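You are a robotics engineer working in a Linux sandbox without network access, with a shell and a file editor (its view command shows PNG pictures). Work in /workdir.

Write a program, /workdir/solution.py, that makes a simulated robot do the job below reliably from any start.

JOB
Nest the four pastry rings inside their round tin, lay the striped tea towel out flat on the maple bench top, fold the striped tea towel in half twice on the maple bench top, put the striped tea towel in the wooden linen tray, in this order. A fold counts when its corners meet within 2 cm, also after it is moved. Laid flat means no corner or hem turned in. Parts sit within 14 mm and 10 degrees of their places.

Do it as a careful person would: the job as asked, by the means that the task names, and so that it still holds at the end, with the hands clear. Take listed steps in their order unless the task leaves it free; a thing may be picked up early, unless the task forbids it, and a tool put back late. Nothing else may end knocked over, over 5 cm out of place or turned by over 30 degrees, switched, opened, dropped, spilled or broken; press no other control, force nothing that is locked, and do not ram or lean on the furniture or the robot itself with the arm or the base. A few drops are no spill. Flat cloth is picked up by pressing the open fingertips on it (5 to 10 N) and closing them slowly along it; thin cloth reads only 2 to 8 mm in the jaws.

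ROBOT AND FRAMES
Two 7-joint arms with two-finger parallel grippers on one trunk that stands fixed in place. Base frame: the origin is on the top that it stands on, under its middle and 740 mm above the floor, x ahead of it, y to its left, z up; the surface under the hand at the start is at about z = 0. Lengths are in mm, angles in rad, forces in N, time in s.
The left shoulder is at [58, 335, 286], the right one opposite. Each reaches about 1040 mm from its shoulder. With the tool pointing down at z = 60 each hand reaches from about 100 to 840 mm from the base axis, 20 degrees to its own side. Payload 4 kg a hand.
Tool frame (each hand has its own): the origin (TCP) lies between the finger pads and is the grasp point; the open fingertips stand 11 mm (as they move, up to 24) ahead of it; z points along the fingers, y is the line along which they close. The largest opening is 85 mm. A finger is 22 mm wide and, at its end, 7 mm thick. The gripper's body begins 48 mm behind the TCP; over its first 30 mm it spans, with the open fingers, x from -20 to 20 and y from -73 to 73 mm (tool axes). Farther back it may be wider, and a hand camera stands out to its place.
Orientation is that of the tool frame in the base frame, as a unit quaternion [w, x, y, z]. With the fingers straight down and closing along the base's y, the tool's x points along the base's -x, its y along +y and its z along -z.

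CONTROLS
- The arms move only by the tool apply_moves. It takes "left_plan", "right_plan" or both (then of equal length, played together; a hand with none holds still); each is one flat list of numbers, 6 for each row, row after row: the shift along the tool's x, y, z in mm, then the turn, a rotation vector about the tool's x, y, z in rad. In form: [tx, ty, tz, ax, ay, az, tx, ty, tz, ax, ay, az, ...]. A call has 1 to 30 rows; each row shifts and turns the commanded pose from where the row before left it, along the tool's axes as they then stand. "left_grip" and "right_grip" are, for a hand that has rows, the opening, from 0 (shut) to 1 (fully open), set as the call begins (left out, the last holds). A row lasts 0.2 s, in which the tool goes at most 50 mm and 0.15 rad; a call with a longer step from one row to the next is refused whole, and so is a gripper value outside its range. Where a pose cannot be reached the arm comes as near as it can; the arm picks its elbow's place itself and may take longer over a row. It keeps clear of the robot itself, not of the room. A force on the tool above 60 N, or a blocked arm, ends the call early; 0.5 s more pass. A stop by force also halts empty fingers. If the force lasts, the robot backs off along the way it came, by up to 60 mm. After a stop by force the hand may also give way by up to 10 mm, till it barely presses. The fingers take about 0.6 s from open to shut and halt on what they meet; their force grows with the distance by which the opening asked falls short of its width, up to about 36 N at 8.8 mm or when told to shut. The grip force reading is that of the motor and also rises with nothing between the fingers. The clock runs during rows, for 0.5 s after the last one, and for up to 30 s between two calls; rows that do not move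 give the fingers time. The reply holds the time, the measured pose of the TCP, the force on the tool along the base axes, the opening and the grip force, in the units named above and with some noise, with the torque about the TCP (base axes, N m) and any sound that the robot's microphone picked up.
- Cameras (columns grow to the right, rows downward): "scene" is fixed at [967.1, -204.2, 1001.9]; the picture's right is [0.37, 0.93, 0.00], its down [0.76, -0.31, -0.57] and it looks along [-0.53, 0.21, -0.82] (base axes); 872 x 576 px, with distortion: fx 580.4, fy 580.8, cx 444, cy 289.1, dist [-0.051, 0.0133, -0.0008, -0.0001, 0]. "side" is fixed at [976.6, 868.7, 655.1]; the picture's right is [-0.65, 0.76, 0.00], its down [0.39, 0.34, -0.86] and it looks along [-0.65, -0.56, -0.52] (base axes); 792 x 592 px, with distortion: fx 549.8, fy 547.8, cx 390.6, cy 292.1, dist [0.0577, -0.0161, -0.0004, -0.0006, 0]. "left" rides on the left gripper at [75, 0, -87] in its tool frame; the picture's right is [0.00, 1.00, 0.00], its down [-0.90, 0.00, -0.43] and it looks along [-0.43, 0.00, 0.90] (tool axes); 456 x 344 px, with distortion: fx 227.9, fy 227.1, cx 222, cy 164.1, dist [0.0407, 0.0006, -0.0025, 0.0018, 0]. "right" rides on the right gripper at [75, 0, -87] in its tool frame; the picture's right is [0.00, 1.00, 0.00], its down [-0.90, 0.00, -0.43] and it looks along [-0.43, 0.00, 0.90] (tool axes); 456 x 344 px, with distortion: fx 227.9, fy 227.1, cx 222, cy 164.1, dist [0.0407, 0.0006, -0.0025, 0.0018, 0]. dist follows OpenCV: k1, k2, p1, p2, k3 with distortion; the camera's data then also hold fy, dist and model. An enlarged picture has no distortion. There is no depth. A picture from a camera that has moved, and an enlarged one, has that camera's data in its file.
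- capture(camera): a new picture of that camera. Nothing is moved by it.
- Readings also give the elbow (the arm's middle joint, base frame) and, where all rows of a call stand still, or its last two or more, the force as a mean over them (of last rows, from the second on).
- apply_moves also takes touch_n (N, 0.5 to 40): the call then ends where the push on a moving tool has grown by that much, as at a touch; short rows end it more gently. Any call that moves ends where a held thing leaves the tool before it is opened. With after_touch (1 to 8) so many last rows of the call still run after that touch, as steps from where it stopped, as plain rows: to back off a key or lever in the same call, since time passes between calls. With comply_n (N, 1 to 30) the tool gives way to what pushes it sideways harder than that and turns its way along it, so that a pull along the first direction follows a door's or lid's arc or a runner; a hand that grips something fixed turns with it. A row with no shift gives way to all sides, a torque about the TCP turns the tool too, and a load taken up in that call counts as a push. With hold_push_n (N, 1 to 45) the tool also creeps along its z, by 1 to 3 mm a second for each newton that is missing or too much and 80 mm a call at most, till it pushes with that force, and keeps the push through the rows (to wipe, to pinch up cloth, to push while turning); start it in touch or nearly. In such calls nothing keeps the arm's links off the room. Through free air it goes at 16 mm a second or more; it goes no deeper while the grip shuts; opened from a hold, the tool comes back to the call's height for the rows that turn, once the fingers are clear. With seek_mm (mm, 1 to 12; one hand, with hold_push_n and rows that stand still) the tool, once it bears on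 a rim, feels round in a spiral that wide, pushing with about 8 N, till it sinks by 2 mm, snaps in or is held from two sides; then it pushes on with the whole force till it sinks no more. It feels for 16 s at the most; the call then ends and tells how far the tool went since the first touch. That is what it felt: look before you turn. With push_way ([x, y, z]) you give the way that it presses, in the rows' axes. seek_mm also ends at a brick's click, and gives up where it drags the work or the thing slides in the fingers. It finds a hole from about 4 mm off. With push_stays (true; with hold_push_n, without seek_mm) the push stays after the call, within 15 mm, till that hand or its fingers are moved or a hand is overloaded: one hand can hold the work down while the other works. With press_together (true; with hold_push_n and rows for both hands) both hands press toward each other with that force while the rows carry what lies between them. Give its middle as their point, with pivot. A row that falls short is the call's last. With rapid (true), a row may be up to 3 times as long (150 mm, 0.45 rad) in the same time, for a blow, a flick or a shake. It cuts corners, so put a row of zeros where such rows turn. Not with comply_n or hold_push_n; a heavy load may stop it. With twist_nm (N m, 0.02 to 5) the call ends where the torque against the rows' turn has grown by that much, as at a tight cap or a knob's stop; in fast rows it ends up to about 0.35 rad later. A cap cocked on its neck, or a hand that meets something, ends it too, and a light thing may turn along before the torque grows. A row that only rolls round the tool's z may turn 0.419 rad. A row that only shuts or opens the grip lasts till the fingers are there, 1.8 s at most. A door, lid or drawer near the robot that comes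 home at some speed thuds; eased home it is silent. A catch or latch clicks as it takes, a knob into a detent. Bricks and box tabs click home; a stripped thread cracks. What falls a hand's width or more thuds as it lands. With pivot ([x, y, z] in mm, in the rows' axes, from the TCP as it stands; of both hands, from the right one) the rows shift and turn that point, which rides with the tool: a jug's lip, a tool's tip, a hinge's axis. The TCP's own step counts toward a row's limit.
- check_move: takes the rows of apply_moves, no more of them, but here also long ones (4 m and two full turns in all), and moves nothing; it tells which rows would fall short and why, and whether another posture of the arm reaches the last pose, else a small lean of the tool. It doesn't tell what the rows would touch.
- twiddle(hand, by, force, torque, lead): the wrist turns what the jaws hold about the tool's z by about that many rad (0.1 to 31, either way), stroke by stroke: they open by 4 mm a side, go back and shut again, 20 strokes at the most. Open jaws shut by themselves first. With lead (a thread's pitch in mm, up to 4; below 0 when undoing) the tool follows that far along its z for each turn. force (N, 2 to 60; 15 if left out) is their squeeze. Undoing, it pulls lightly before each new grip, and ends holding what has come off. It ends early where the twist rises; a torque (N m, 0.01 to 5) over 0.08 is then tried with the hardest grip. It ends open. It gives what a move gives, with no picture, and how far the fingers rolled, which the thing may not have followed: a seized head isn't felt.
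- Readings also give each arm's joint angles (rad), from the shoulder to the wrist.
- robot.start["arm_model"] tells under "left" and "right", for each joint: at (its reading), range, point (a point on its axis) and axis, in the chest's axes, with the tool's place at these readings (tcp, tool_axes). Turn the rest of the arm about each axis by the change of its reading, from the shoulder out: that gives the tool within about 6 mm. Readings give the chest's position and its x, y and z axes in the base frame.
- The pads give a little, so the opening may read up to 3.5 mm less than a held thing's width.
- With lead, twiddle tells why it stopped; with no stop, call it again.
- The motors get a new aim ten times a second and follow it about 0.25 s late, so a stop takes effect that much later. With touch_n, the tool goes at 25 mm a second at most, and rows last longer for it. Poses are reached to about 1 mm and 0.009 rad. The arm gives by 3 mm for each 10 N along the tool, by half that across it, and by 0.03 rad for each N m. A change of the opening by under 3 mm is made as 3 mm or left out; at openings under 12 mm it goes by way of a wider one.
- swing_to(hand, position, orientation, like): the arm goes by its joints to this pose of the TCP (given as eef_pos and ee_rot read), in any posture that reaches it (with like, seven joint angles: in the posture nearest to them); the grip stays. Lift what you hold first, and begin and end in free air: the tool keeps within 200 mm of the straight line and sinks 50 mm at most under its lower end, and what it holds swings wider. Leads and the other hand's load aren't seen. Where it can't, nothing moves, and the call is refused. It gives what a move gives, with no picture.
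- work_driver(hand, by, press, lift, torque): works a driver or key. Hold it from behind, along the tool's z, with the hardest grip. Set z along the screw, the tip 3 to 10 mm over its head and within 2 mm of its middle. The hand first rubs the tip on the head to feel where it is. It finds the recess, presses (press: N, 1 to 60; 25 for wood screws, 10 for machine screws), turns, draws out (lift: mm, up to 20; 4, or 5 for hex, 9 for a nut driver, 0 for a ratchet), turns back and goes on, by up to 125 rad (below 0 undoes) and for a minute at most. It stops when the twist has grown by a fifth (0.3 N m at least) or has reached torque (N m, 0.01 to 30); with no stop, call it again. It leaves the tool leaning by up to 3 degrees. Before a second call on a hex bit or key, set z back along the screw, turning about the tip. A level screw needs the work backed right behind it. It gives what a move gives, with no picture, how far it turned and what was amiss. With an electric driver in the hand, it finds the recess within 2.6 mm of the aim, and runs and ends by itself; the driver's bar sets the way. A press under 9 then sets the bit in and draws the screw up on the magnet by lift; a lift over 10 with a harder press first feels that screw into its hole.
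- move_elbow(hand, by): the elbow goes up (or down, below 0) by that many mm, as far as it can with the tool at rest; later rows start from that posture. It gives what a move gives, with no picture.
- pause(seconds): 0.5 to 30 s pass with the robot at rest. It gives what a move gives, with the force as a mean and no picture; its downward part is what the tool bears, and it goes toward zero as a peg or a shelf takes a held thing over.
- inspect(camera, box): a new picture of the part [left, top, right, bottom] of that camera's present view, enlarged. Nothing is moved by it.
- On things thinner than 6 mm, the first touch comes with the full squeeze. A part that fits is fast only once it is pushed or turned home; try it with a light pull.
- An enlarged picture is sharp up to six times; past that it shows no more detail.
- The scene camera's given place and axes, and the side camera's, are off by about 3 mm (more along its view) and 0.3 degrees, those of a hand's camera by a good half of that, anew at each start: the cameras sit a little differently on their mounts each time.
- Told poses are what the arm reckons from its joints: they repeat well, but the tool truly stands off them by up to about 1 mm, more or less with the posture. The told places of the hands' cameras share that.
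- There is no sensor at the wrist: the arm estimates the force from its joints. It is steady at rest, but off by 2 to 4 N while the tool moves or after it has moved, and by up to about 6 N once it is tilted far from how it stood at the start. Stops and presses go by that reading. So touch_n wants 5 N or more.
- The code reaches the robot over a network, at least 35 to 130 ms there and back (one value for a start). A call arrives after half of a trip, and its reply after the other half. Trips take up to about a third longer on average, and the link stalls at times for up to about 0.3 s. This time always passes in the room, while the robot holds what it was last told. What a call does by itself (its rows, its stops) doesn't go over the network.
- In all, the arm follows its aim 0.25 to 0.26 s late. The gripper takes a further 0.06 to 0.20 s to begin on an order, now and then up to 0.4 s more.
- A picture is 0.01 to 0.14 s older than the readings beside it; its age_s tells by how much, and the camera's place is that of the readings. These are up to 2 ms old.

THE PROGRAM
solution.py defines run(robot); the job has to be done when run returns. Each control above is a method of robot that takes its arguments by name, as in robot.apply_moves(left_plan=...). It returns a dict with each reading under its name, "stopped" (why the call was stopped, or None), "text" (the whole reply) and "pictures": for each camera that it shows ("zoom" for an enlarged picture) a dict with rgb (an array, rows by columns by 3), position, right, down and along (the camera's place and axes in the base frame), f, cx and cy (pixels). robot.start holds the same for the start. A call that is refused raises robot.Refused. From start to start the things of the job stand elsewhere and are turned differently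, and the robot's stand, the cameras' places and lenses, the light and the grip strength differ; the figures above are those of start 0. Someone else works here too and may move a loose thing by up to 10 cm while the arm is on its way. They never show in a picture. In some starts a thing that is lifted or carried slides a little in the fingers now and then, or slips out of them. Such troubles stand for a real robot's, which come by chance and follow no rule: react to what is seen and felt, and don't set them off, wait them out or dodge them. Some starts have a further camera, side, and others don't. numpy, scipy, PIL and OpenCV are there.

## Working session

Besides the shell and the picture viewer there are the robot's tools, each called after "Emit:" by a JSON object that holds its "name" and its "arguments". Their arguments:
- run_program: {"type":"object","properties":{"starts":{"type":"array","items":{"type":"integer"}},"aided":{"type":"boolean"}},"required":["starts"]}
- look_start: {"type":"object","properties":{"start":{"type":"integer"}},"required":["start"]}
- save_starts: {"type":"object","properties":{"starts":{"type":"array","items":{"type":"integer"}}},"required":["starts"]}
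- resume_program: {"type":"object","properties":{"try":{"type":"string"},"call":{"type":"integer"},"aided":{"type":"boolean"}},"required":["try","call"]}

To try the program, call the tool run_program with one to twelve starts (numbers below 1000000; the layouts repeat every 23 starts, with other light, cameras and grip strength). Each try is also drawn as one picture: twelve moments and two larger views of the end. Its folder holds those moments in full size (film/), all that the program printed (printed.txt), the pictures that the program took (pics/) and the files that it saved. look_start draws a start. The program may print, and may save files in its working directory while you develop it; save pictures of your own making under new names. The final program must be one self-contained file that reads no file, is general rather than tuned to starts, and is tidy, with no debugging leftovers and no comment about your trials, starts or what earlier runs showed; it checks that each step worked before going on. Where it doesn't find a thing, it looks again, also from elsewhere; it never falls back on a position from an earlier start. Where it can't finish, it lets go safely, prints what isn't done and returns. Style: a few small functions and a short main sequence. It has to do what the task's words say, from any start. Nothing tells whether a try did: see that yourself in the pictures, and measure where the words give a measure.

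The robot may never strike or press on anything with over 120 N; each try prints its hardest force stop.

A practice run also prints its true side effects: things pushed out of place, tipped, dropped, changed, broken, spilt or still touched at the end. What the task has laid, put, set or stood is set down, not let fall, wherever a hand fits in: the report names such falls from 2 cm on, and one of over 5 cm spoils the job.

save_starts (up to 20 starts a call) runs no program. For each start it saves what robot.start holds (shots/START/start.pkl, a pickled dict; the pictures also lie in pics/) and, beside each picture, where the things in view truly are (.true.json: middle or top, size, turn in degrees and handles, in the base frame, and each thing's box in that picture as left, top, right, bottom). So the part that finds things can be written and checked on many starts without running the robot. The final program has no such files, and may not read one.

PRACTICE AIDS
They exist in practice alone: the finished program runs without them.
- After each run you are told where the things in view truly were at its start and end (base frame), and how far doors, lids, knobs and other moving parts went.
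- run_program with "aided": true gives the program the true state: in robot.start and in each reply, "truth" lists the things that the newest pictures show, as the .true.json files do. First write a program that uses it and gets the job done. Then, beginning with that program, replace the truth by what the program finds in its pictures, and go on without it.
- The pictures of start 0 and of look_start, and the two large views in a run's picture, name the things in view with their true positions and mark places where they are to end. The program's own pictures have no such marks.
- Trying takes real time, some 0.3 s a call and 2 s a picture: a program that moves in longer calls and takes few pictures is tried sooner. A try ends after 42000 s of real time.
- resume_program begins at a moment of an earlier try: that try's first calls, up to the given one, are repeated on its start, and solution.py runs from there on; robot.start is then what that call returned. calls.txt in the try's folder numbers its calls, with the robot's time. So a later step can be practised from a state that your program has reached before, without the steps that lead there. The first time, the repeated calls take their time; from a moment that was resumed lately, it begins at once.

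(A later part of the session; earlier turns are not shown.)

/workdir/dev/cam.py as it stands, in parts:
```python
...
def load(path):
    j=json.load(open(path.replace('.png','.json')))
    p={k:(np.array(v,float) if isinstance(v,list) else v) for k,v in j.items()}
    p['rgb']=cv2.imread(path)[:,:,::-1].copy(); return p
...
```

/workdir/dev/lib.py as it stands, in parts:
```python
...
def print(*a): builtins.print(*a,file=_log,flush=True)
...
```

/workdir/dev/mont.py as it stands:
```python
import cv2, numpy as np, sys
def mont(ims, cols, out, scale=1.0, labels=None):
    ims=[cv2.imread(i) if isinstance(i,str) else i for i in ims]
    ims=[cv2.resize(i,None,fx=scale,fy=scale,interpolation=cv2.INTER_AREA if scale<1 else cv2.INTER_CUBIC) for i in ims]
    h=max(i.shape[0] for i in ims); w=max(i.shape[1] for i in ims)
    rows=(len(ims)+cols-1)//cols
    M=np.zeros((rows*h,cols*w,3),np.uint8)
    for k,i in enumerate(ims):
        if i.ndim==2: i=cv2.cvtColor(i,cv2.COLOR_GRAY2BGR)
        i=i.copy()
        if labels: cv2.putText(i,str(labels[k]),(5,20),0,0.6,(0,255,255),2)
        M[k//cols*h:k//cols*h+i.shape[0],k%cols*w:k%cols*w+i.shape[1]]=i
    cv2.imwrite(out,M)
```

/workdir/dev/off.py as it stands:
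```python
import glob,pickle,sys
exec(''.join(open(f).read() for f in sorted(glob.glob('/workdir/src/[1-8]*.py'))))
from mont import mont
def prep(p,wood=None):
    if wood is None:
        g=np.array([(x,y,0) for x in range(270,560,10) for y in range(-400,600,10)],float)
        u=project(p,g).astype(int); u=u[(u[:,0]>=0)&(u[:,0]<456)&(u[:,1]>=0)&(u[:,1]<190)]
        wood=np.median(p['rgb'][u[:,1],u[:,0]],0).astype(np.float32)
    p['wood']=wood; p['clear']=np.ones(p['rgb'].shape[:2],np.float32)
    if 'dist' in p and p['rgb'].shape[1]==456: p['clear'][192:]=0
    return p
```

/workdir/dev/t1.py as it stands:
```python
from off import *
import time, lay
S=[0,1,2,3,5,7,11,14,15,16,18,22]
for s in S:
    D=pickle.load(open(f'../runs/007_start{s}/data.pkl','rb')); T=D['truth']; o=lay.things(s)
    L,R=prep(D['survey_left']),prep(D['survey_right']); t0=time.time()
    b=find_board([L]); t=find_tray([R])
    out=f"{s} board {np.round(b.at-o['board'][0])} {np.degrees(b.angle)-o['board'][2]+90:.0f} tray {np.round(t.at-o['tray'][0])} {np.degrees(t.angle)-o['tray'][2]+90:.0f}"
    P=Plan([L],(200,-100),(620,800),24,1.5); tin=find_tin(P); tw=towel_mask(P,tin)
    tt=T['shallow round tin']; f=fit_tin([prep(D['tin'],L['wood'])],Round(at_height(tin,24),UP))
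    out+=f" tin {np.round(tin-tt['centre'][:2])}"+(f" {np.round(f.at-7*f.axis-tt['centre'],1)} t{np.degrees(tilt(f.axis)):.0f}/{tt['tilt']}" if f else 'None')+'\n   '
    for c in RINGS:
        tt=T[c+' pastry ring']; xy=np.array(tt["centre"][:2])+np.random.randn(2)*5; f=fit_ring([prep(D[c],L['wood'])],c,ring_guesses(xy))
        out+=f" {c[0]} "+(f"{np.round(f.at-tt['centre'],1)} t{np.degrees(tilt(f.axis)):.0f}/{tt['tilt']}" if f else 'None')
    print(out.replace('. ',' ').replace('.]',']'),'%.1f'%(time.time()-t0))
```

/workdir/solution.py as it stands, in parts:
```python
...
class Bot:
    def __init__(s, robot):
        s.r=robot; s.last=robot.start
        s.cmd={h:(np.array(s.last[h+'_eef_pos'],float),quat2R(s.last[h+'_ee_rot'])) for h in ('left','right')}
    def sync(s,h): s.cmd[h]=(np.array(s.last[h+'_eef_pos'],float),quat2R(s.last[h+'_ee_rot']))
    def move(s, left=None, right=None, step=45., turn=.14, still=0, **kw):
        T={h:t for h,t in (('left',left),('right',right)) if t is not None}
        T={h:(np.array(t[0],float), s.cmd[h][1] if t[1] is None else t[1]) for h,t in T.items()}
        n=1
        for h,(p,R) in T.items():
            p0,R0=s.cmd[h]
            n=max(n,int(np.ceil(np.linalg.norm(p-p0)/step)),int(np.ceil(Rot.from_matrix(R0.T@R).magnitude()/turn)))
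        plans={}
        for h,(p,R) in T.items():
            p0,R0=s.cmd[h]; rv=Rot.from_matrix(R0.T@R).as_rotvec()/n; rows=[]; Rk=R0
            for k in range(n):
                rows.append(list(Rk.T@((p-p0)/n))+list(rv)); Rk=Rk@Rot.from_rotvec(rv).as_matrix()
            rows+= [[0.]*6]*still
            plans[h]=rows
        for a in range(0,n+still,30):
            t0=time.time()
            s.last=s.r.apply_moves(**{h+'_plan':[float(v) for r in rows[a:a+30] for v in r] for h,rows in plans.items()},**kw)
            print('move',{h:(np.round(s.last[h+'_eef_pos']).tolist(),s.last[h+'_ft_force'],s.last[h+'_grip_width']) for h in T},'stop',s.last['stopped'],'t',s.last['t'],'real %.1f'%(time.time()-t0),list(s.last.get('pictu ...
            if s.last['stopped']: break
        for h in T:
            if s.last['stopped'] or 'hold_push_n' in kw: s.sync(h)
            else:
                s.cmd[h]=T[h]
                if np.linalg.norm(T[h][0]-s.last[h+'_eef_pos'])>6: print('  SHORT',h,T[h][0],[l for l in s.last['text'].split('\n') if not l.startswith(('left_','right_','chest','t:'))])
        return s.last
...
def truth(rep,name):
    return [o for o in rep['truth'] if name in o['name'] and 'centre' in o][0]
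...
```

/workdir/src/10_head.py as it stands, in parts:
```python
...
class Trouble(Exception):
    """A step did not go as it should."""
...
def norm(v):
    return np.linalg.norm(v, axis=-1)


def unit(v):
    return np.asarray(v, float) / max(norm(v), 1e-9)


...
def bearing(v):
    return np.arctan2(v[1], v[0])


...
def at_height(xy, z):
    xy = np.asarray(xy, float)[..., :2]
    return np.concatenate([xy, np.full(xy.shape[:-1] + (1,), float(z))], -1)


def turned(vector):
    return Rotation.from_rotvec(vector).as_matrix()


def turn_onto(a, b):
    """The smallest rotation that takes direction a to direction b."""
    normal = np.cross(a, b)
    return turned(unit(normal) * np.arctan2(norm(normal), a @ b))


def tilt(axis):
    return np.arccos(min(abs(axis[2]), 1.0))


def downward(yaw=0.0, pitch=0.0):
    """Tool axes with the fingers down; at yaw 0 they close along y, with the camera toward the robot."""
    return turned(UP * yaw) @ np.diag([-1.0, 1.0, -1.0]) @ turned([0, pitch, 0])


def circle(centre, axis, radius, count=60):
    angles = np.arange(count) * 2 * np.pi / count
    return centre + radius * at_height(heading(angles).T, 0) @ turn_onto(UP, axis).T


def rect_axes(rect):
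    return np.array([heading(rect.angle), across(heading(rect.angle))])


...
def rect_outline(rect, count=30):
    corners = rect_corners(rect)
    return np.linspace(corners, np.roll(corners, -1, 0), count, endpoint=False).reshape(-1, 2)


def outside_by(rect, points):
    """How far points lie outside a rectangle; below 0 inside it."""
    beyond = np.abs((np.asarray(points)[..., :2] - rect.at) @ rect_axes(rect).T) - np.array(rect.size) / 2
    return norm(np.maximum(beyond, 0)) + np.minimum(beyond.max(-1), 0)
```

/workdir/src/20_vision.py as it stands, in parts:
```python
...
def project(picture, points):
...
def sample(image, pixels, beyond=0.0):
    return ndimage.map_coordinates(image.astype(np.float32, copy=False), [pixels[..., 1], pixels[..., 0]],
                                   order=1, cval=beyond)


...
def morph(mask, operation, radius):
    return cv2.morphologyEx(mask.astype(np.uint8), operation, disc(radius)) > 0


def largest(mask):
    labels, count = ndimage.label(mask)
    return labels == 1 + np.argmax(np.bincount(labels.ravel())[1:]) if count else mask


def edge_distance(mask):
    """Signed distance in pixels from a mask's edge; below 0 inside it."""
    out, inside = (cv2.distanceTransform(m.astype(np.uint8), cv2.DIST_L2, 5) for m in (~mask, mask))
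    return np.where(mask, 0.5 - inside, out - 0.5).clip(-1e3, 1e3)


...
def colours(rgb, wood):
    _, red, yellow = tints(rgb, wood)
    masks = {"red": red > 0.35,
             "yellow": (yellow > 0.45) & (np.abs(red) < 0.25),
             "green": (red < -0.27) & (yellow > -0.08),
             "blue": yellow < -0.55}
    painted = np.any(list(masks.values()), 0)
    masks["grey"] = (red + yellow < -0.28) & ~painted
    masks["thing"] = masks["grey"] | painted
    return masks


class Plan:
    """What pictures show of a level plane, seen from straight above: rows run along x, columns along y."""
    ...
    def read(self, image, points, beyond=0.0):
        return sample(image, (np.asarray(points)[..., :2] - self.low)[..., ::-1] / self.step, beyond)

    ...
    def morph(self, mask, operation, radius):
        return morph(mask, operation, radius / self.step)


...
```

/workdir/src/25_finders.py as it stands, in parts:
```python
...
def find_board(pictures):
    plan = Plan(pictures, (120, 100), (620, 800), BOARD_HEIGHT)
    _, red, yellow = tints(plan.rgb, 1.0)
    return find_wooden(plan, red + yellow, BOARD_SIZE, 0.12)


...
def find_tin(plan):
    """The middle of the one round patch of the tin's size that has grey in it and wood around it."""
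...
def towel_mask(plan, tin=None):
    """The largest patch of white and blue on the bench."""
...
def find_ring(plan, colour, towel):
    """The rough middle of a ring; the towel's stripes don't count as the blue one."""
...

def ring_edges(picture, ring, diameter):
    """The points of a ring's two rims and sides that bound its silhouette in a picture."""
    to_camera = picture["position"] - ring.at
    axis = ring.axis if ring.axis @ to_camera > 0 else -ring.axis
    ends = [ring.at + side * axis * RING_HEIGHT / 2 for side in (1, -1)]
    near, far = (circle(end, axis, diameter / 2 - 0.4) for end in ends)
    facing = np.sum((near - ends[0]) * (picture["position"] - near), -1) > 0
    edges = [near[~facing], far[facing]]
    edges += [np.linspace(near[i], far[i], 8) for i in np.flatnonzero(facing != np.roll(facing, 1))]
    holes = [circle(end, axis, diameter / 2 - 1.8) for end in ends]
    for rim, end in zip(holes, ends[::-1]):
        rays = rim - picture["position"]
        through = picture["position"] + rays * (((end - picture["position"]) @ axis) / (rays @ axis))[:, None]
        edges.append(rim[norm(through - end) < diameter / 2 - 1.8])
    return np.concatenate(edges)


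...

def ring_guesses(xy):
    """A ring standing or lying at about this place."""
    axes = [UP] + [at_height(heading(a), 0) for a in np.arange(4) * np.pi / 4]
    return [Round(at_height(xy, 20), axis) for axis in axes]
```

```bash
cd /workdir/src; python3 - <<'E'
s=open('25_finders.py').read()
a=s.index('def ring_edges'); b=s.index('def ring_guesses')
new='''def hull_mask(shape, pixels):
    mask = np.zeros(shape, np.uint8)
    if len(pixels) > 2:
        cv2.fillConvexPoly(mask, cv2.convexHull(np.round(np.clip(pixels, -3e3, 3e3) * 16).astype(np.int32)), 1, shift=4)
    return mask > 0


def ring_edges(picture, ring, diameter):
    """The points of a ring that bound its silhouette in a picture: those outside, and those around the hole."""
    camera = picture["position"]
    axis = ring.axis if ring.axis @ (camera - ring.at) > 0 else -ring.axis
    ends = [ring.at + side * axis * RING_HEIGHT / 2 for side in (1, -1)]
    near, far = (circle(end, axis, diameter / 2 - 0.4) for end in ends)
    facing = np.sum((near - ends[0]) * (camera - near), -1) > 0
    sides = [np.linspace(near[i], far[i], 8) for i in np.flatnonzero(facing != np.roll(facing, 1))]
    hole, bore = [], diameter / 2 - 2.0
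    for end, other in (ends, ends[::-1]):
        rim = circle(end, axis, bore)
        through = camera + (rim - camera) * (((other - camera) @ axis) / ((rim - camera) @ axis + 1e-9))[:, None]
        hole.append(rim[norm(through - other) < bore])
    return np.concatenate([near[~facing], far[facing]] + sides), np.concatenate(hole)


def tin_edges(picture, tin, diameter):
    return circle(tin.at, tin.axis, diameter / 2 - 0.8, 90), np.zeros((0, 3))


def edge_fields(picture, mask, edges, margin):
    """For outer and inner edge points: those in view, and each pixel's distance in mm from that edge of the mask."""
    scale = norm(edges[0].mean(0) - picture["position"]) / picture["f"]
    mask = mask & (edge_distance(hull_mask(mask.shape, project(picture, edges[0]))) * scale < margin)
    body = hull_mask(mask.shape, np.argwhere(mask)[:, ::-1])
    hole = largest(morph(body & ~mask, cv2.MORPH_OPEN, 1.5 / scale))
    return [(picture, points[sample(picture["clear"], project(picture, points)) > 0.99], edge_distance(part) * scale)
            for points, part in zip(edges, (body, hole)) if part.any()]


def overlap(picture, mask, edges):
    """How well a silhouette and the mask around it agree, from 0 to 1."""
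    body, hole = (hull_mask(mask.shape, project(picture, points)) for points in edges)
    judged = (picture["clear"] > 0.99) & morph(body, cv2.MORPH_DILATE, 10)
    drawn, mask = body & ~hole & judged, mask & judged
    return np.sum(drawn & mask) / max(np.sum(drawn | mask), 1)


def fit_round(views, found, edges_of, diameter):
    """Shift and lean a round thing until its edges lie on those of the masks; also gives how well they agree."""
    for margin, softness in ((16, 5.0), (10, 2.0), (4, 0.7), (3, 0.7)):
        start, sides = found, turn_onto(UP, found.axis)[:, :2] / 20
        fields = [field for picture, mask in views
                  for field in edge_fields(picture, mask, edges_of(picture, start, diameter), margin)]

        def misses(change):
            turn = turned(sides @ change[3:])
            gaps = [sample(field, project(picture, start.at + change[:3] + (points - start.at) @ turn.T), 20.0)
                    for picture, points, field in fields]
            return np.concatenate(gaps + [change * softness * [0.05, 0.05, 0.3, 0.1, 0.1]])

        change = least_squares(misses, np.zeros(5), loss="cauchy", f_scale=softness, max_nfev=20).x
        found = Round(start.at + change[:3], turned(sides @ change[3:]) @ start.axis)
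    agreement = min(overlap(picture, mask, edges_of(picture, found, diameter)) for picture, mask in views)
    return Round(found.at, found.axis if found.axis[2] >= 0 else -found.axis), agreement


def fit_ring(pictures, colour, guesses):
    views = [(picture, colours(picture["rgb"], picture["wood"])[colour]) for picture in pictures]
    fits = [fit_round(views, guess, ring_edges, RINGS[colour]) for guess in guesses]
    ring, agreement = max(fits, key=lambda fit: fit[1])
    return ring if agreement > 0.55 else None


def fit_tin(pictures, guess):
    things = [morph(colours(picture["rgb"], picture["wood"])["thing"], cv2.MORPH_CLOSE, 2) for picture in pictures]
    views = [(picture, ndimage.binary_fill_holes(thing)) for picture, thing in zip(pictures, things)]
    tin, agreement = fit_round(views, guess, tin_edges, TIN_DIAMETER)
    return tin if agreement > 0.85 else None


'''
open('25_finders.py','w').write(s[:a]+new+s[b:])
E
cd ../dev; python3 t1.py | sed 's/board.*tin \[[^]]*\]//'
```

```text
0  [-2.2  0.1 -0.5] t1/0
    r [-1.1 -0.8 -4.5] t0/0 y [-1.6  0.1 -3.1] t2/0 g [-1.6 -0.1 -2.8] t2/0 b [-1.9  0.5 -1.8] t13/14 2.6
1  [ 0.9 -0.8 -1.1] t1/0
    r [ 2.2 -1.9 -5.8] t0/0 y [ 2.2 -1.7 -3.9] t1/0 g [ 2  -1  -3.1] t2/0 b [ 2.3 -1.7 -3.8] t3/0 2.6
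2  [-2.3  1.8  0.3] t16/14
    r [-0.5  0.8 -3.3] t1/0 y [-2.4  2.7  3.5] t4/0 g [ 0.4  0.4 -4.1] t2/0 b [-0.2  0.7 -3.4] t12/13 2.5
3  [ 0.8  1.4 -0.8] t1/0
    r [ 2.9  0.4 -6.4] t1/0 y [ 0.7  1.1 -2.7] t2/0 g [ 1.7  0.6 -3.9] t1/0 b [ 1.8  1.2 -2.2] t17/18 2.6
5  [ 3  -0.7 -1.8] t2/0
    r [ 4.6 -2.2 -5.4] t0/0 y [ 3.7 -1.8 -4.7] t2/0 g [ 4  -1.3 -5.2] t1/0 b [ 5  -0.6 -5.4] t12/12 2.5
7  [-0.2 -0.4 -0.3] t1/0
    r [-0.2 -0.2  1.2] t89/90 y [-0.3 -0.2  1.2] t1/0 g [ 1.2 -1.5 -3.1] t1/0 b [ 1.4 -1.6 -3.1] t2/0 2.4
11  [ 1.3 -1.1 -1.6] t1/0
    r [-1   0.5  2.4] t88/90 y [-0.4  0.9  4.3] t2/0 g [ 2.9 -1.8 -3.8] t3/0 b [ 2.2 -1.9 -3.9] t2/0 2.4
14  [ 2.4  1.1 -1.7] t2/0
    r [ 2.4  0.1 -3.5] t3/0 y [ 3.2  0.5 -4.5] t2/0 g [ 3   0.2 -4 ] t1/0 b [1.6 0.6 2.8] t2/0 2.6
15  [0.4 0.8 0.9] t16/16
    r [ 1.9 -0.5 -3.9] t2/0 y [ 3.4 -0.8 -5.3] t7/0 g [ 2.1 -0.2 -3.1] t2/0 b [-0.1  0.9  1.7] t0/0 2.6
16  [-1   0.8 -1.3] t1/0
    r [ 0.5 -0.5 -4.2] t1/0 y [-0.5  0.2 -2.3] t20/18 g [ 0.6 -0.7 -4.8] t4/0 b [ 1.6 -0.5 -4.8] t5/0 2.6
18  [-0.7 -0.3 -1 ] t1/0
    r [ 1.6 -0.7 -4.3] t1/0 y [-2.7  2   4.7] t7/0 g [ 0.5  0.4 -1.8] t17/19 b [ 1.1 -0.5 -3.9] t3/0 2.7
22  [ 0.6 -1.5 -1.9] t1/0
    r [ 1.9 -2.4 -4 ] t1/0 y [ 1.9 -2.2 -4.5] t2/0 g [ 1.3 -0.5 -1.6] t19/19 b [ 0.9 -1.4 -2.3] t13/14 2.6
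```

```bash
cd /workdir/src; python3 - <<'E'
s=open('20_vision.py').read()
s=s.replace("order=1, cval=beyond)","output=float, order=1, cval=beyond)")
open('20_vision.py','w').write(s)
s=open('25_finders.py').read()
s=s.replace("[0.05, 0.05, 0.3, 0.1, 0.1]","[0.05, 0.05, 0.1, 0.1, 0.1]")
open('25_finders.py','w').write(s)
E
cd ../dev; python3 t1.py | sed 's/board.*tin \[[^]]*\]//'
```

```text
0  [-2.1  0  -0.9] t1/0
    r [-1.1 -0.8 -4.5] t1/0 y [-2.1  0.4 -1.9] t1/0 g [-1.8  0.2 -2.1] t2/0 b [-1.6  0.4 -2.5] t13/14 3.1
1  [ 1  -0.9 -1.5] t1/0
    r [ 2.4 -2.1 -6.3] t1/0 y [ 1.6 -1.3 -2.4] t0/0 g [ 1.8 -1  -2.8] t2/0 b [ 2.1 -1.5 -3.5] t3/0 3.0
2  [-1.5  1.2 -2.1] t15/14
    r [ 0.6 -0.1 -6.4] t1/0 y [ 0.2  0.7 -5.3] t1/0 g [ 0.3  0.4 -3.7] t2/0 b [-0.3  0.8 -3 ] t12/13 2.9
3  [ 1   1.2 -1.5] t1/0
    r [ 2.8  0.9 -5.5] t1/0 y [ 0.8  1.1 -2.7] t2/0 g [ 1.2  0.9 -2.5] t1/0 b [ 1.9  1.2 -2.4] t17/18 3.0
5  [ 4  -1.4 -4.3] t1/0
    r [ 5.8 -3.1 -8.7] t1/0 y [ 4.1 -2.2 -5.9] t2/0 g [ 4.4 -1.7 -6.6] t2/0 b [ 5.2 -0.8 -6.2] t11/12 2.9
7  [ 0  -0.6 -0.8] t1/0
    r [ 1.2 -1.2 -3.1] t89/90 y [ 1.2 -1.2 -3.5] t1/0 g [ 0.6 -1.2 -1.8] t1/0 b [ 1.3 -1.5 -3.1] t2/0 2.8
11  [ 1.6 -1.4 -2.5] t1/0
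    r [ 1.2 -1  -3.9] t89/90 y [ 2.5 -1.3 -4.3] t1/0 g [ 3.1 -2  -4.5] t3/0 b [ 2.2 -1.9 -3.9] t2/0 2.9
14  [ 3   0.7 -3.3] t1/0
    r [ 3.9 -1.2 -7.6] t2/0 y [ 3.2  0.5 -4.6] t2/0 g [ 2.9  0.3 -3.8] t1/0 b [ 2.5 -0.1 -3.2] t1/0 3.0
15  [0.4 0.8 0.9] t16/16
    r [ 1.7 -0.4 -3.3] t1/0 y [ 3.9 -1.2 -5.8] t17/0 g [ 1.4  0.3 -1.1] t1/0 b [ 1.2  0.2 -1.3] t2/0 3.0
16  [-0.8  0.6 -1.7] t1/0
    r [ 1.1 -0.7 -5.6] t0/0 y [-0.5  0.1 -2.2] t20/18 g [ 0.1 -0  -2.9] t4/0 b [ 3.3 -0.7 -6.4] t11/0 3.0
18  [-0.2 -0.6 -2.3] t1/0
    r [ 1.9 -1  -5.2] t1/0 y [ 0.7 -0.4 -2.8] t2/0 g [ 0.7  0.2 -2.2] t18/19 b [ 1  -0.2 -3.3] t3/0 3.0
22  [ 0.9 -1.7 -2.7] t1/0
    r [ 2.7 -3  -6.4] t1/0 y [ 1.8 -2.1 -4.4] t2/0 g [ 1.6 -0.8 -2.8] t19/19 b [ 1.4 -1.7 -3.8] t13/14 3.1
```

```bash
cd /workdir/src; sed -i 's|diameter / 2 - 0.4)|diameter / 2 - 0.7)|; s|diameter / 2 - 2.0|diameter / 2 - 2.3|; s|diameter / 2 - 0.8, 90|diameter / 2 - 1.0, 90|' 25_finders.py; cd ../dev; python3 - <<'E'
from off import *
ims=[]
for s,c in((15,'yellow'),(16,'blue'),(16,'green'),(14,'blue')):
    D=pickle.load(open(f'../runs/007_start{s}/data.pkl','rb')); L=prep(D['survey_left']); p=prep(D[c],L['wood'])
    tt=D['truth'][c+' pastry ring']; f=fit_ring([p],c,ring_guesses(tt['centre'][:2])); print(f.at-tt['centre'],np.degrees(tilt(f.axis)))
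    im=p['rgb'][:,:,::-1].copy(); m=colours(p['rgb'],p['wood'])[c]
    cv2.drawContours(im,cv2.findContours(m.astype(np.uint8),cv2.RETR_LIST,cv2.CHAIN_APPROX_NONE)[0],-1,(255,255,255),1)
    for e in ring_edges(p,f,RINGS[c]):
        for u in project(p,e): cv2.circle(im,(int(u[0]),int(u[1])),1,(0,0,255),-1)
    ims.append(im[30:320,80:380])
mont(ims,4,'../v/a.jpg',1.2)
E
```

```text
[0.53895141 1.08326716 1.54710398] 1.270109348788275
[ 0.93826611 -0.15650183 -3.08828599] 5.446200163994885
[-0.61304477  0.47864727 -0.86708551] 4.338399005466061
[ 2.01926638  0.35687491 -1.57086814] 1.2418633615654169
```

View /workdir/v/a.jpg

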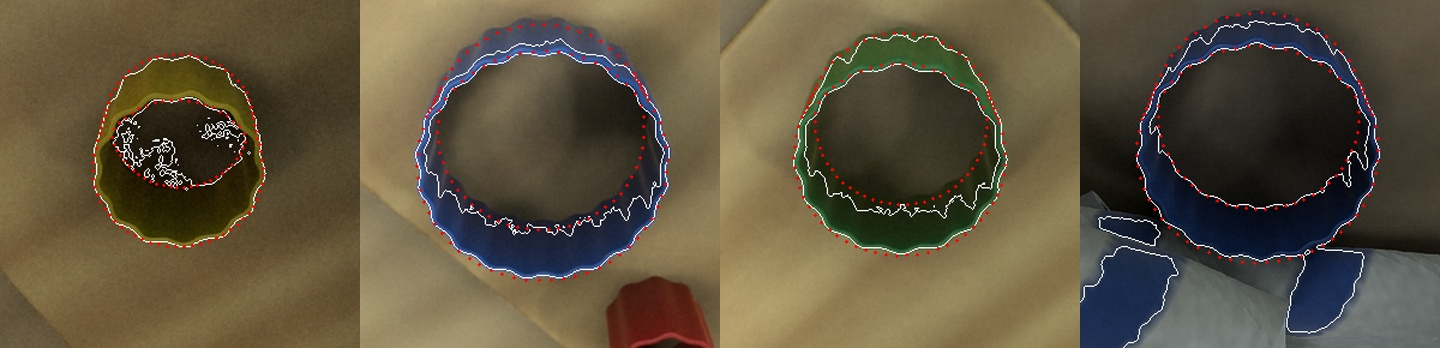

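```bash
cd /workdir/src; python3 - <<'E'
s=open('20_vision.py').read()
s=s.replace('(red < -0.27) & (yellow > -0.08)','(red < -0.22) & (yellow > -0.06)').replace('yellow < -0.55','yellow < -0.5')
open('20_vision.py','w').write(s)
E
cat > 30_robot.py <<'E'
# ---------------------------------------------------------------- the robot

SHOULDERS = {"left": np.array([60.0, 330.0, 286.0]), "right": np.array([60.0, -330.0, 286.0])}
CAMERA_IN_TOOL = np.array([75.0, 0.0, -87.0])
MAX_OPENING = 85


def tip_length(opening):
    """How far the fingertips stand ahead of the TCP."""
    return np.sqrt(57 ** 2 - (opening / 2 - 5.5) ** 2) - 32.7


def hand_boxes(opening):
    """The hand as boxes in the tool frame, each with its low and high corner: four of the fingers, body, camera."""
    tip, gap = tip_length(opening), opening / 2
    finger = [([-11, gap, tip - 20], [11, gap + 9, tip]), ([-19, 0.6 * gap, -50], [19, gap + 31, tip - 27])]
    mirrored = [([a[0], -b[1], a[2]], [b[0], -a[1], b[2]]) for a, b in finger]
    return np.array(finger + mirrored + [([-38, -45, -220], [38, 45, -65]), (CAMERA_IN_TOOL - 20, CAMERA_IN_TOOL + 20)])


def clearance(pose, opening, obstacles):
    """The least distance from the hand at this pose to any of these points."""
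    local = ((obstacles - pose.at) @ pose.axes)[:, None]
    low, high = hand_boxes(opening).transpose(1, 0, 2)
    beyond = np.maximum(low - local, local - high)
    return (norm(np.maximum(beyond, 0)) + np.minimum(beyond.max(-1), 0)).min(initial=1e3)


def easy_yaw(hand, at, yaw=None, period=np.pi):
    """The yaw in the middle of the wrist's range at a place, or the equivalent of a yaw that is nearest to it."""
    middle = bearing(at[:2] - SHOULDERS[hand][:2]) - np.pi
    return middle if yaw is None else middle + (yaw - middle + period / 2) % period - period / 2


def leaning(lean, yaw):
    """Tool axes at a yaw, leant over by a level rotation vector."""
    return turned(lean) @ downward(yaw)


def lean_and_yaw(hand, pose):
    lean = turn_onto(-UP, pose.axes[:, 2])
    yaw = bearing(-(lean.T @ pose.axes)[:, 0])
    return Rotation.from_matrix(lean).as_rotvec(), easy_yaw(hand, pose.at, yaw, 2 * np.pi)


def between(hand, a, b, count):
    """Poses along the straight way from a to b, with the wrist turning the way that its range allows."""
    (lean_a, yaw_a), (lean_b, yaw_b) = lean_and_yaw(hand, a), lean_and_yaw(hand, b)
    return [Pose(a.at + (b.at - a.at) * t, leaning(lean_a + (lean_b - lean_a) * t, yaw_a + (yaw_b - yaw_a) * t))
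            for t in np.arange(1, count + 1) / count]


def row_count(hand, a, b, step):
    (lean_a, yaw_a), (lean_b, yaw_b) = lean_and_yaw(hand, a), lean_and_yaw(hand, b)
    turn = norm(lean_b - lean_a) + abs(yaw_b - yaw_a)
    return int(np.ceil(max(norm(b.at - a.at) / step, turn / 0.145, 1e-3)))


def as_rows(poses):
    return [float(value) for a, b in zip(poses, poses[1:])
            for value in (*a.axes.T @ (b.at - a.at), *Rotation.from_matrix(a.axes.T @ b.axes).as_rotvec())]


def shifted(pose, shift):
    return Pose(pose.at + shift, pose.axes)


def view_pose(target, distance, yaw, slant=0.0):
    """The hand pose whose camera has the target in the middle of its free view, on a ray that slants so far."""
    axes = downward(yaw, 0.19 - slant)
    ray = axes @ [-np.sin(0.19), 0, np.cos(0.19)]
    return Pose(target - distance * ray - axes @ CAMERA_IN_TOOL, axes)


class Bot:
    """The robot's controls in terms of poses in the base frame."""

    def __init__(self, robot):
        self.robot, self.readings, self.wood = robot, robot.start, {}

    def pose(self, hand):
        w, x, y, z = self.readings[hand + "_ee_rot"]
        return Pose(np.array(self.readings[hand + "_eef_pos"], float), Rotation.from_quat([x, y, z, w]).as_matrix())

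    def opening(self, hand):
        return self.readings[hand + "_grip_width"]

    def send(self, paths, grips=None, **options):
        """Play lists of poses, one row from each to the next; gives the reason if that was stopped."""
        options.update({hand + "_grip": min(opening / MAX_OPENING, 1.0) for hand, opening in (grips or {}).items()})
        for first in range(0, len(next(iter(paths.values()))) - 1, 30):
            plans = {hand + "_plan": as_rows(path[first:first + 31]) for hand, path in paths.items()}
            self.readings = self.robot.apply_moves(**plans, **options)
            if self.readings["stopped"]:
                return self.readings["stopped"]
        return None

    def route(self, ways, step, rest=0):
        """Rows through lists of waypoints, which the hands pass at the same moments."""
        paths = {hand: [self.pose(hand)] for hand in ways}
        for goals in zip(*ways.values()):
            count = max(row_count(hand, paths[hand][-1], goal, step) for hand, goal in zip(ways, goals))
            for hand, goal in zip(ways, goals):
                paths[hand] += between(hand, paths[hand][-1], goal, count)
        return {hand: path + path[-1:] * rest for hand, path in paths.items()}

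    def follow(self, ways, step=48, grips=None, rest=0):
        stopped = self.send(self.route(ways, step, rest), grips)
        if stopped:
            raise Trouble(stopped)
        for hand, way in ways.items():
            if norm(self.pose(hand).at - way[-1].at) > 15:
                raise Trouble(f"the {hand} hand did not get to its goal")

    def move(self, hand, *way, step=48, grip=None, rest=0):
        self.follow({hand: way}, step, None if grip is None else {hand: grip}, rest)

    def feel(self, hand, shift, step):
        """Move slowly until the tool meets something; tells whether it did."""
        stopped = self.send(self.route({hand: [shifted(self.pose(hand), shift)]}, step), touch_n=6)
        if stopped and "touch" not in stopped:
            raise Trouble(stopped)
        return bool(stopped)

    def grip(self, grips):
        self.send({hand: [self.pose(hand)] * 2 for hand in grips}, grips)

    def rise(self, hands, z):
        low = [hand for hand in hands if self.pose(hand).at[2] < z]
        if low:
            self.follow({hand: [Pose(at_height(self.pose(hand).at, z), self.pose(hand).axes)] for hand in low})

    def look(self, camera, around=None):
        """A picture, enlarged to what holds these points, with the wood's colour and where no robot is in the way."""
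        if around is None or camera not in self.wood:
            picture = self.annotate(self.robot.capture(camera=camera)["pictures"][camera], camera)
            if around is None:
                return picture
        pixels = project(self.camera_now(camera), around)
        size = self.robot.start["pictures"][camera]["rgb"].shape[1::-1]
        low, high = np.clip(pixels.min(0), 0, np.subtract(size, 30)), np.clip(pixels.max(0), 30, size)
        box = [int(v) for v in (*low, *np.maximum(high, low + 30))]
        return self.annotate(self.robot.inspect(camera=camera, box=box)["pictures"]["zoom"], camera)

    def camera_now(self, camera):
        picture = dict(self.robot.start["pictures"][camera])
        if camera in HANDS:
            then, now = Bot(self.robot).pose(camera), self.pose(camera)
            turn = now.axes @ then.axes.T
            picture.update({axis: turn @ picture[axis] for axis in ("right", "down", "along")},
                           position=now.at + turn @ (picture["position"] - then.at))
        return picture

    def annotate(self, picture, camera):
        picture = dict(picture, clear=(~self.own_body(picture, camera)).astype(np.float32))
        if camera not in self.wood:
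            pixels = project(picture, np.array(list(product(range(150, 560, 8), range(-120, 620, 8), [0]))))
            columns, rows = pixels[sample(picture["clear"], pixels) > 0.99].astype(int).T
            self.wood[camera] = np.median(picture["rgb"][rows, columns], 0).astype(np.float32)
        return dict(picture, wood=self.wood[camera])

    def own_body(self, picture, camera):
        """The pixels that the robot's hands and arms cover."""
        parts = []
        for hand in HANDS:
            pose, shoulder = self.pose(hand), SHOULDERS[hand]
            boxes = hand_boxes(self.opening(hand)) + np.array([[-1.5], [1.5]])
            parts += [pose.at + np.array(list(product(*box.T))) @ pose.axes.T
                      for box in (boxes[:4] if hand == camera else boxes)]
            joints = [at_height(shoulder, 0), shoulder, np.array(self.readings[hand + "_elbow"], float),
                      pose.at - 310 * pose.axes[:, 2], pose.at - 190 * pose.axes[:, 2]]
            for a, b in list(zip(joints, joints[1:]))[:1 if hand == camera else None]:
                parts.append(np.concatenate([circle(end, unit(b - a), 58, 12) for end in np.linspace(a, b, 8)]))
        parts.append(np.concatenate([circle(z * UP, UP, 60, 12) for z in (0, 120)]))
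        covered = np.zeros(picture["rgb"].shape[:2], bool)
        for points in parts:
            ahead = (points - picture["position"]) @ picture["along"] > 0.55 * norm(points - picture["position"])
            covered |= hull_mask(covered.shape, project(picture, points[ahead]))
        return covered


E
cat > 40_rings.py <<'E'
# ---------------------------------------------------------------- the rings

RingScene = namedtuple("RingScene", "tin rings towel board")

RING_VIEWS = [((410, 440), 520, -np.pi, 0.52), ((400, 330), 560, -np.pi / 2, 0.45),
              ((340, 150), 560, -np.pi, 0.45), ((330, 560), 480, -np.pi, 0.3)]
RING_GRIP_DEPTH = 12
TRAVEL_HEIGHT = 120


def survey_rings(bot, wanted):
    """Rough places of the tin and the rings, from further views while one that is wanted is missing."""
    tin, board, rings, towel = None, None, {}, np.zeros((0, 2))
    for middle, distance, yaw, slant in RING_VIEWS:
        bot.rise(["left"], TRAVEL_HEIGHT)
        bot.move("left", view_pose(at_height(middle, 20), distance, yaw, slant), grip=MAX_OPENING)
        zone = Rect(np.array(middle, float), 0, (400, 560))
        picture = bot.look("left", at_height(rect_outline(zone), 20))
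        plan = Plan([picture], zone.at - [240, 330], zone.at + [240, 330], 20, 1.5)
        tin = find_tin(plan) if tin is None else tin
        board = board or find_board([picture])
        cloth = towel_mask(plan, tin)
        towel = np.concatenate([towel, plan.points[::3, ::3][cloth[::3, ::3]]])
        seen = {colour: find_ring(plan, colour, cloth) for colour in RINGS}
        rings = {**{colour: at for colour, at in seen.items() if at is not None}, **rings}
        if tin is not None and board and wanted in rings:
            return RingScene(tin, rings, towel, board)
    raise Trouble(f"the tin, the board or the {wanted} ring is nowhere to be seen")


def obstacles(scene, without):
    """Points on all that a hand must keep clear of; the towel, being soft, counts as lower than it is."""
    points = [at_height(scene.towel, 10)]
    things = {"tin": (scene.tin, TIN_DIAMETER, (24,)), **{c: (at, RINGS[c], (24, 38)) for c, at in scene.rings.items()}}
    for name, (at, diameter, heights) in things.items():
        if name != without:
            points += [circle(at_height(at, z), UP, diameter / 2, 36) for z in heights]
    return np.concatenate(points)


def ball(centre, radius):
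    return np.concatenate([circle(centre, axis, radius, 16) for axis in np.eye(3)])


def top_grasp(top, axis, diameter, yaw, depth=RING_GRIP_DEPTH):
    """The pose that takes a round thing across its upper end."""
    return Pose(top + axis * (tip_length(diameter) - depth), turn_onto(UP, axis) @ downward(yaw))


def ring_top(ring):
    return ring.at + ring.axis * RING_HEIGHT / 2


def straightened(ring, upright=UP):
    """A ring with a lean too small to be told from none taken out, about its top rim."""
    if ring.axis @ upright < np.cos(0.12):
        return ring
    return Round(ring_top(ring) - upright * RING_HEIGHT / 2, upright)


def best_yaw(top, axis, diameter, avoid):
    """The yaw that leaves the open fingers most room."""
    middle, opening = easy_yaw("left", top), min(diameter + 18, MAX_OPENING)
    return max(middle + np.linspace(-np.pi / 2, np.pi / 2, 25), key=lambda yaw: min(
        clearance(top_grasp(top, axis, diameter, yaw), opening, avoid), 25) - abs(yaw - middle))


def two_views(bot, at, yaw, opening):
    """Close pictures of a place, from straight above and from where the hand stands over it."""
    axes, pictures = downward(yaw), []
    for back in (60, 0):
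        pose = Pose(at_height(at, TRAVEL_HEIGHT) - back * axes[:, 0], axes)
        bot.move("left", pose, grip=opening, rest=1)
        pictures.append(bot.look("left", ball(at_height(at, 22), 60)))
    return pictures


def measure_tin(bot, at, yaw):
    tin = fit_tin(two_views(bot, at, yaw, MAX_OPENING), Round(at_height(at, 22), UP))
    if tin is None:
        raise Trouble("the tin is not where it was")
    return tin


def measure_ring(bot, colour, at, yaw):
    ring = fit_ring(two_views(bot, at, yaw, RINGS[colour] + 18), colour, ring_guesses(at))
    if ring is None:
        raise Trouble(f"the {colour} ring is not where it was")
    return straightened(ring)


def take(bot, grasp, diameter, lift):
    """Close the left hand on a round thing and lift it; the last stretch in is felt."""
    inward = grasp.axes[:, 2]
    bot.move("left", shifted(grasp, -45 * inward), shifted(grasp, -20 * inward), grip=min(diameter + 18, MAX_OPENING))
    if bot.feel("left", grasp.at - bot.pose("left").at, 5) and norm(bot.pose("left").at - grasp.at) > 4:
        raise Trouble("the fingers met something on the way in")
    bot.grip({"left": diameter - 7})
    bot.move("left", shifted(bot.pose("left"), lift * UP), step=25)
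    if not diameter - 5.5 < bot.opening("left") < diameter + 4:
        raise Trouble("the fingers did not get hold")


def set_down(bot, drop, diameter):
    """Lower what the left hand holds by about this much, until it stands, and draw the hand away."""
    goal = bot.pose("left").at[2] - drop
    touched = drop > 5 and bot.feel("left", (3 - drop) * UP, 4)
    if touched and bot.pose("left").at[2] > goal + 7:
        bot.move("left", shifted(bot.pose("left"), 12 * UP))
        return False
    if not touched:
        bot.feel("left", (goal - 4 - bot.pose("left").at[2]) * UP, 1.2)
    bot.grip({"left": diameter + 10})
    pose = bot.pose("left")
    bot.move("left", shifted(pose, -25 * pose.axes[:, 2]), shifted(pose, -25 * pose.axes[:, 2] + 40 * UP), step=30)
    return True


def level_tin(bot, scene, tin):
    """Set a tin that hangs off the board's edge a little further onto the board."""
    avoid = obstacles(scene, "tin")
    yaw = best_yaw(tin.at, tin.axis, TIN_DIAMETER, np.concatenate([avoid, board_points(scene.board)]))
    tin = measure_tin(bot, tin.at, yaw)
    grasp = top_grasp(tin.at, tin.axis, TIN_DIAMETER, yaw, 8)
    spots = np.concatenate([circle(at_height(tin.at, BOARD_HEIGHT + TIN_HEIGHT), UP, r, 24) for r in (24, 30, 36)])
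    spot = max(spots, key=lambda spot: min(
        -outside_by(scene.board, spot), 4 * (norm(avoid[:, :2] - spot[:2]).min() - TIN_DIAMETER / 2),
        4 * clearance(top_grasp(spot, UP, TIN_DIAMETER, yaw, 8), MAX_OPENING, avoid)))
    take(bot, grasp, TIN_DIAMETER, 16)
    bot.move("left", shifted(top_grasp(spot, UP, TIN_DIAMETER, yaw, 8), 10 * UP), step=20)
    if not set_down(bot, 10, TIN_DIAMETER):
        raise Trouble("the tin met something on its way down")


def board_points(board):
    grid = np.array(list(product(*(np.linspace(-side / 2, side / 2, side // 8) for side in board.size))))
    return at_height(board.at + grid @ rect_axes(board), BOARD_HEIGHT)


def slanted_grasp(middle, diameter, yaw, pitch):
    axes = downward(yaw, pitch)
    return Pose(middle - axes[:, 2] * (tip_length(diameter) - 3), axes)


def reachable(bot, hand, pose):
    reply = bot.robot.check_move(**{hand + "_plan": as_rows([bot.pose(hand)] + between(hand, bot.pose(hand), pose, 6))})
    return "short" not in reply["text"]


def stand_up(bot, scene, colour, ring):
    """Take a ring that lies on its side across its middle, turn it a quarter turn and stand it on a free spot."""
    diameter, pitch = RINGS[colour], 0.6
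    avoid = np.concatenate([obstacles(scene, colour), board_points(scene.board)])
    yaws = [easy_yaw("left", ring.at, bearing(side * ring.axis), 2 * np.pi) for side in (1, -1)]
    grasp = max((slanted_grasp(ring.at, diameter, yaw, -pitch) for yaw in yaws),
                key=lambda pose: clearance(pose, diameter + 18, avoid) + 0.01 * (pose.at - ring.at)[:2] @ (ring.at[:2] - scene.board.at))
    options = []
    for offset in product(range(-120, 121, 40), repeat=2):
        spot = ring.at[:2] + offset
        edge = outside_by(scene.board, spot)
        room = norm(obstacles(scene, colour)[:, :2] - spot).min() - diameter / 2
        if abs(edge) > diameter / 2 + 8 and room > 20 and 230 < spot[0] < 520 and spot[1] < scene.board.at[1] + 130:
            middle = at_height(spot, RING_HEIGHT / 2 + (BOARD_HEIGHT if edge < 0 else 0))
            for turn in np.linspace(-1.6, 1.6, 9):
                pose = slanted_grasp(middle, diameter, easy_yaw("left", spot) + turn, np.pi / 2 - pitch)
                worth = min(clearance(pose, diameter + 10, obstacles(scene, colour)), 25) - norm(offset) / 30 - abs(turn)
                options.append((worth, pose))
    ranked = [pose for _, pose in sorted(options, key=lambda option: -option[0])[:25]]
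    place = next((pose for pose in ranked if reachable(bot, "left", pose)), None)
    if place is None:
        raise Trouble(f"there is no room to stand the {colour} ring up")
    bot.move("left", Pose(at_height(grasp.at, TRAVEL_HEIGHT), grasp.axes))
    take(bot, grasp, diameter, 44)
    bot.move("left", shifted(place, 42 * UP), shifted(place, 10 * UP), step=30)
    if not set_down(bot, 10, diameter):
        raise Trouble(f"the {colour} ring met something on its way down")


def seated_middle(tin):
    """Where the middle of a ring is that stands in the middle of the tin."""
    return tin.at + (TIN_FLOOR - TIN_HEIGHT + RING_HEIGHT / 2) * UP


def ring_in_tin(picture, tin, colour):
    """A ring as it stands on the tin's floor in a picture from straight above, if it does."""
    top = seated_middle(tin) + RING_HEIGHT / 2 * UP
    plan = Plan([picture], top[:2] - 45, top[:2] + 45, top[2], 0.3)
    points = plan.points[plan.morph(plan.masks[colour], cv2.MORPH_OPEN, 0.3) & (norm(plan.points - top[:2]) < 40)]
    if len(points) < 200:
        return None
    outline = cv2.convexHull(points.astype(np.float32))[:, 0].astype(float)
    fit = least_squares(lambda c: norm(outline - c[:2]) - c[2], [*outline.mean(0), RINGS[colour] / 2],
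                        loss="cauchy", f_scale=0.4)
    if abs(2 * fit.x[2] / RINGS[colour] - 1) > 0.08 or np.mean(np.abs(fit.fun) < 1) < 0.6:
        return None
    return Round(at_height(fit.x[:2], seated_middle(tin)[2]), UP)


def over_tin(bot, tin, z):
    """Stand the left camera over the tin, with the hand beside it, and find the tin anew."""
    axes = downward(easy_yaw("left", tin.at))
    bot.move("left", Pose(at_height(tin.at, z) - 64 * axes[:, 0], axes), rest=1)
    picture = bot.look("left", ball(tin.at, 50))
    found = fit_tin([picture], tin)
    if found is None:
        raise Trouble("the tin is not where it was")
    ray = found.at - picture["position"]
    return picture, Round(picture["position"] + ray * (tin.at - picture["position"])[2] / ray[2], found.axis)


def nested_count(bot, tin):
    """How many rings, from the smallest on, stand inside one another in the tin."""
    picture, tin = over_tin(bot, tin, TRAVEL_HEIGHT)
    offsets = []
    for colour in RINGS:
        ring = ring_in_tin(picture, tin, colour)
        if ring is None:
            break
        offsets.append(norm((ring.at - tin.at)[:2]))
    return len(offsets) - (0 < len(offsets) < len(RINGS) and offsets[-1] > 3.5)


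def held_ring(bot, colour, in_hand):
    """The ring in the left hand, seen where it is now; in_hand is where it should be in the tool frame."""
    pose = bot.pose("left")
    guess = Round(pose.at + pose.axes @ in_hand.at, pose.axes @ in_hand.axis)
    ring = fit_ring([bot.look("left", ball(guess.at, RINGS[colour] / 2 + 22))], colour, [guess])
    if ring is None:
        raise Trouble(f"the {colour} ring is not in the hand")
    return straightened(ring, guess.axis)


def nest_ring(bot, colour, ring, yaw, tin):
    """Carry a standing ring to the tin, low, and lower it around the smaller ones."""
    diameter, smaller = RINGS[colour], list(RINGS)[:list(RINGS).index(colour)]
    grasp = top_grasp(ring_top(ring), ring.axis, diameter, yaw)
    in_hand = Round((ring.at - grasp.at) @ grasp.axes, ring.axis @ grasp.axes)
    carry = BOARD_HEIGHT + TIN_FLOOR + RING_HEIGHT + 6 + RING_HEIGHT / 2 + in_hand.at[2]
    take(bot, grasp, diameter, carry - grasp.at[2])
    for _ in range(3):
        picture, tin = over_tin(bot, tin, carry)
        aim = seated_middle(tin)
        if smaller:
            inner = ring_in_tin(picture, tin, smaller[-1])
            if inner is None:
                raise Trouble(f"the {smaller[-1]} ring is no longer in the tin")
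            aim = inner.at + unit(aim - inner.at) * min(norm(aim - inner.at) / 2, 1.5)
        for _ in range(3):
            held, pose = held_ring(bot, colour, in_hand), bot.pose("left")
            hover = aim + (RING_HEIGHT + 5) * UP
            if norm((held.at - hover)[:2]) < 0.8 and tilt(held.axis) < 0.12:
                break
            turn = turn_onto(held.axis, UP)
            in_hand = Round((held.at - pose.at) @ pose.axes, held.axis @ pose.axes)
            bot.move("left", Pose(hover + turn @ (pose.at - held.at), turn @ pose.axes), step=30, rest=2)
        if set_down(bot, RING_HEIGHT + 5, diameter):
            return
    raise Trouble(f"the {colour} ring does not go down into the tin")


def next_ring_step(bot, count):
    """Level the tin, stand the next ring up or nest it, whichever is due; gives the number of nested rings."""
    colour = list(RINGS)[count]
    scene = survey_rings(bot, colour)
    tin = measure_tin(bot, scene.tin, easy_yaw("left", scene.tin))
    if tilt(tin.axis) > 0.1:
        level_tin(bot, scene, tin)
        return count
    now = nested_count(bot, tin)
    if now != count:
        return now
    yaw = best_yaw(at_height(scene.rings[colour], 34), UP, RINGS[colour], obstacles(scene, colour))
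    ring = measure_ring(bot, colour, scene.rings[colour], yaw)
    if tilt(ring.axis) > 1.0:
        stand_up(bot, scene, colour, ring)
        return count
    nest_ring(bot, colour, ring, yaw, tin)
    return nested_count(bot, tin)


def nest_rings(bot):
    count = 0
    for _ in range(16):
        try:
            count = next_ring_step(bot, count)
        except Trouble as trouble:
            print("Trying again:", trouble)
            let_go(bot)
        if count == len(RINGS):
            return
    raise Trouble("the rings would not all go into the tin")


E
cat > 80_main.py <<'E'
def let_go(bot):
    """Set down whatever the left hand holds, and raise it."""
    if bot.readings["left_grasp_force"] > 8:
        bot.feel("left", -bot.pose("left").at[2] * UP, 3)
    bot.grip({"left": bot.opening("left") + 12})
    bot.rise(["left"], TRAVEL_HEIGHT)


def run(robot):
    bot = Bot(robot)
    bot.move("right", view_pose(np.array([330, -250, 0]), 560, -np.pi / 2 - 1))
    nest_rings(bot)
E
cat > 90_debug.py <<'E'


# ================= development only
import builtins, functools, pickle, time, traceback
_log = open('log.txt', 'w'); _S = {'n': 0, 'pics': []}
def _fmt(v):
    if isinstance(v, Round): return f"R({np.round(v.at,1).tolist()} t{np.degrees(tilt(v.axis)):.0f})"
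    if isinstance(v, Pose): return f"P({np.round(v.at).tolist()})"
    if isinstance(v, Rect): return f"Rect({np.round(v.at).tolist()} {np.degrees(v.angle):.1f} {np.round(v.size).tolist()})"
    if isinstance(v, np.ndarray): return str(np.round(v, 1).tolist()) if v.size < 17 else f'arr{v.shape}'
    if isinstance(v, dict): return 'pic' if 'rgb' in v else '{' + ','.join(f'{k}:{_fmt(x)}' for k, x in v.items()) + '}'
    if isinstance(v, (list, tuple)): return '[' + ','.join(map(_fmt, v[:8])) + ']'
    if isinstance(v, (float, np.floating)): return f'{v:.2f}'
    if isinstance(v, (Bot, Plan)): return ''
    return str(v)
def log(*a): builtins.print(f"[{_S['n']}|{_S.get('t',0):.0f}]", *map(_fmt, a), file=_log, flush=True)
def print(*a): log('PRINT', *a); builtins.print(*a)
def _truth(name):
    for o in _S.get('truth', []):
        if name in o['name'] and 'centre' in o:
            if 'own_corners' in o: return {k: v for k, v in o.items() if k not in ('box', 'name', 'corners', 'centre')}
            return o['centre'], o['tilt']
class _Spy:
    def __init__(s, r): s.r = r; s.start = r.start; s.Refused = r.Refused
    def __getattr__(s, name):
        def call(**kw):
            rep = getattr(s.r, name)(**kw); _S['n'] += 1
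            if 't' in rep: _S['t'] = rep['t']
            if rep.get('truth'): _S['truth'] = rep['truth']
            extra = [l for l in rep['text'].split('\n') if not l.startswith(('left_', 'right_', 'chest', 't:', 'left joints', 'right joints'))]
            if name == 'apply_moves':
                log('   mv', *[f"{h[0]}{np.round(rep[h+'_eef_pos']).astype(int).tolist()} F{np.round(rep[h+'_ft_force']).astype(int).tolist()} w{rep[h+'_grip_width']}/{rep[h+'_grasp_force']}" for h in HANDS if h + '_plan' in kw], len(kw.get('left_plan', kw.get('right_plan'))) // 6, *extra)
            elif name not in ('capture', 'inspect'): log('   ', name, *extra)
            return rep
        return call
def _trace(name, truth=None):
    f = globals().get(name)
    if f is None: return
    @functools.wraps(f)
    def g(*a, **k):
        if truth is None: log('>', name, *a)
        try: r = f(*a, **k)
        except Trouble as e: log('! ', name, str(e)); raise
        if truth is not None or r is not None: log('<', name, r, *([] if not truth else ['TRUE', _truth(truth(a))]))
        return r
    globals()[name] = g
_look = Bot.look
def _look2(s, camera, around=None):
    p = _look(s, camera, around)
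    pickle.dump(dict(p, clear=p['clear'].astype(np.uint8), camera=camera, truth=_S.get('truth')), open(f"p{_S['n']:03d}.pkl", 'wb')); return p
Bot.look = _look2
for _n in ('survey_rings', 'level_tin', 'stand_up', 'nest_ring', 'let_go', 'set_down'): _trace(_n)
_trace('fit_tin', lambda a: 'round tin'); _trace('fit_ring', lambda a: a[1] + ' pastry'); _trace('ring_in_tin', lambda a: a[2] + ' pastry'); _trace('nested_count', 0)
_run = run
def run(robot):
    t0 = time.time()
    try: _run(_Spy(robot))
    except Exception: log(traceback.format_exc()); builtins.print(traceback.format_exc()[-400:])
    log('real', time.time() - t0)
E
cd ..; cat > mk.sh <<'E'
#!/bin/bash
cd /workdir; if [ "$1" = final ]; then cat src/[1-8]*.py > solution.py; else cat src/[1-9]*.py $1 > solution.py; fi; python3 -m py_compile solution.py; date
E
chmod +x mk.sh; ./mk.sh
```

```text
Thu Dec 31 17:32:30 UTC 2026
```

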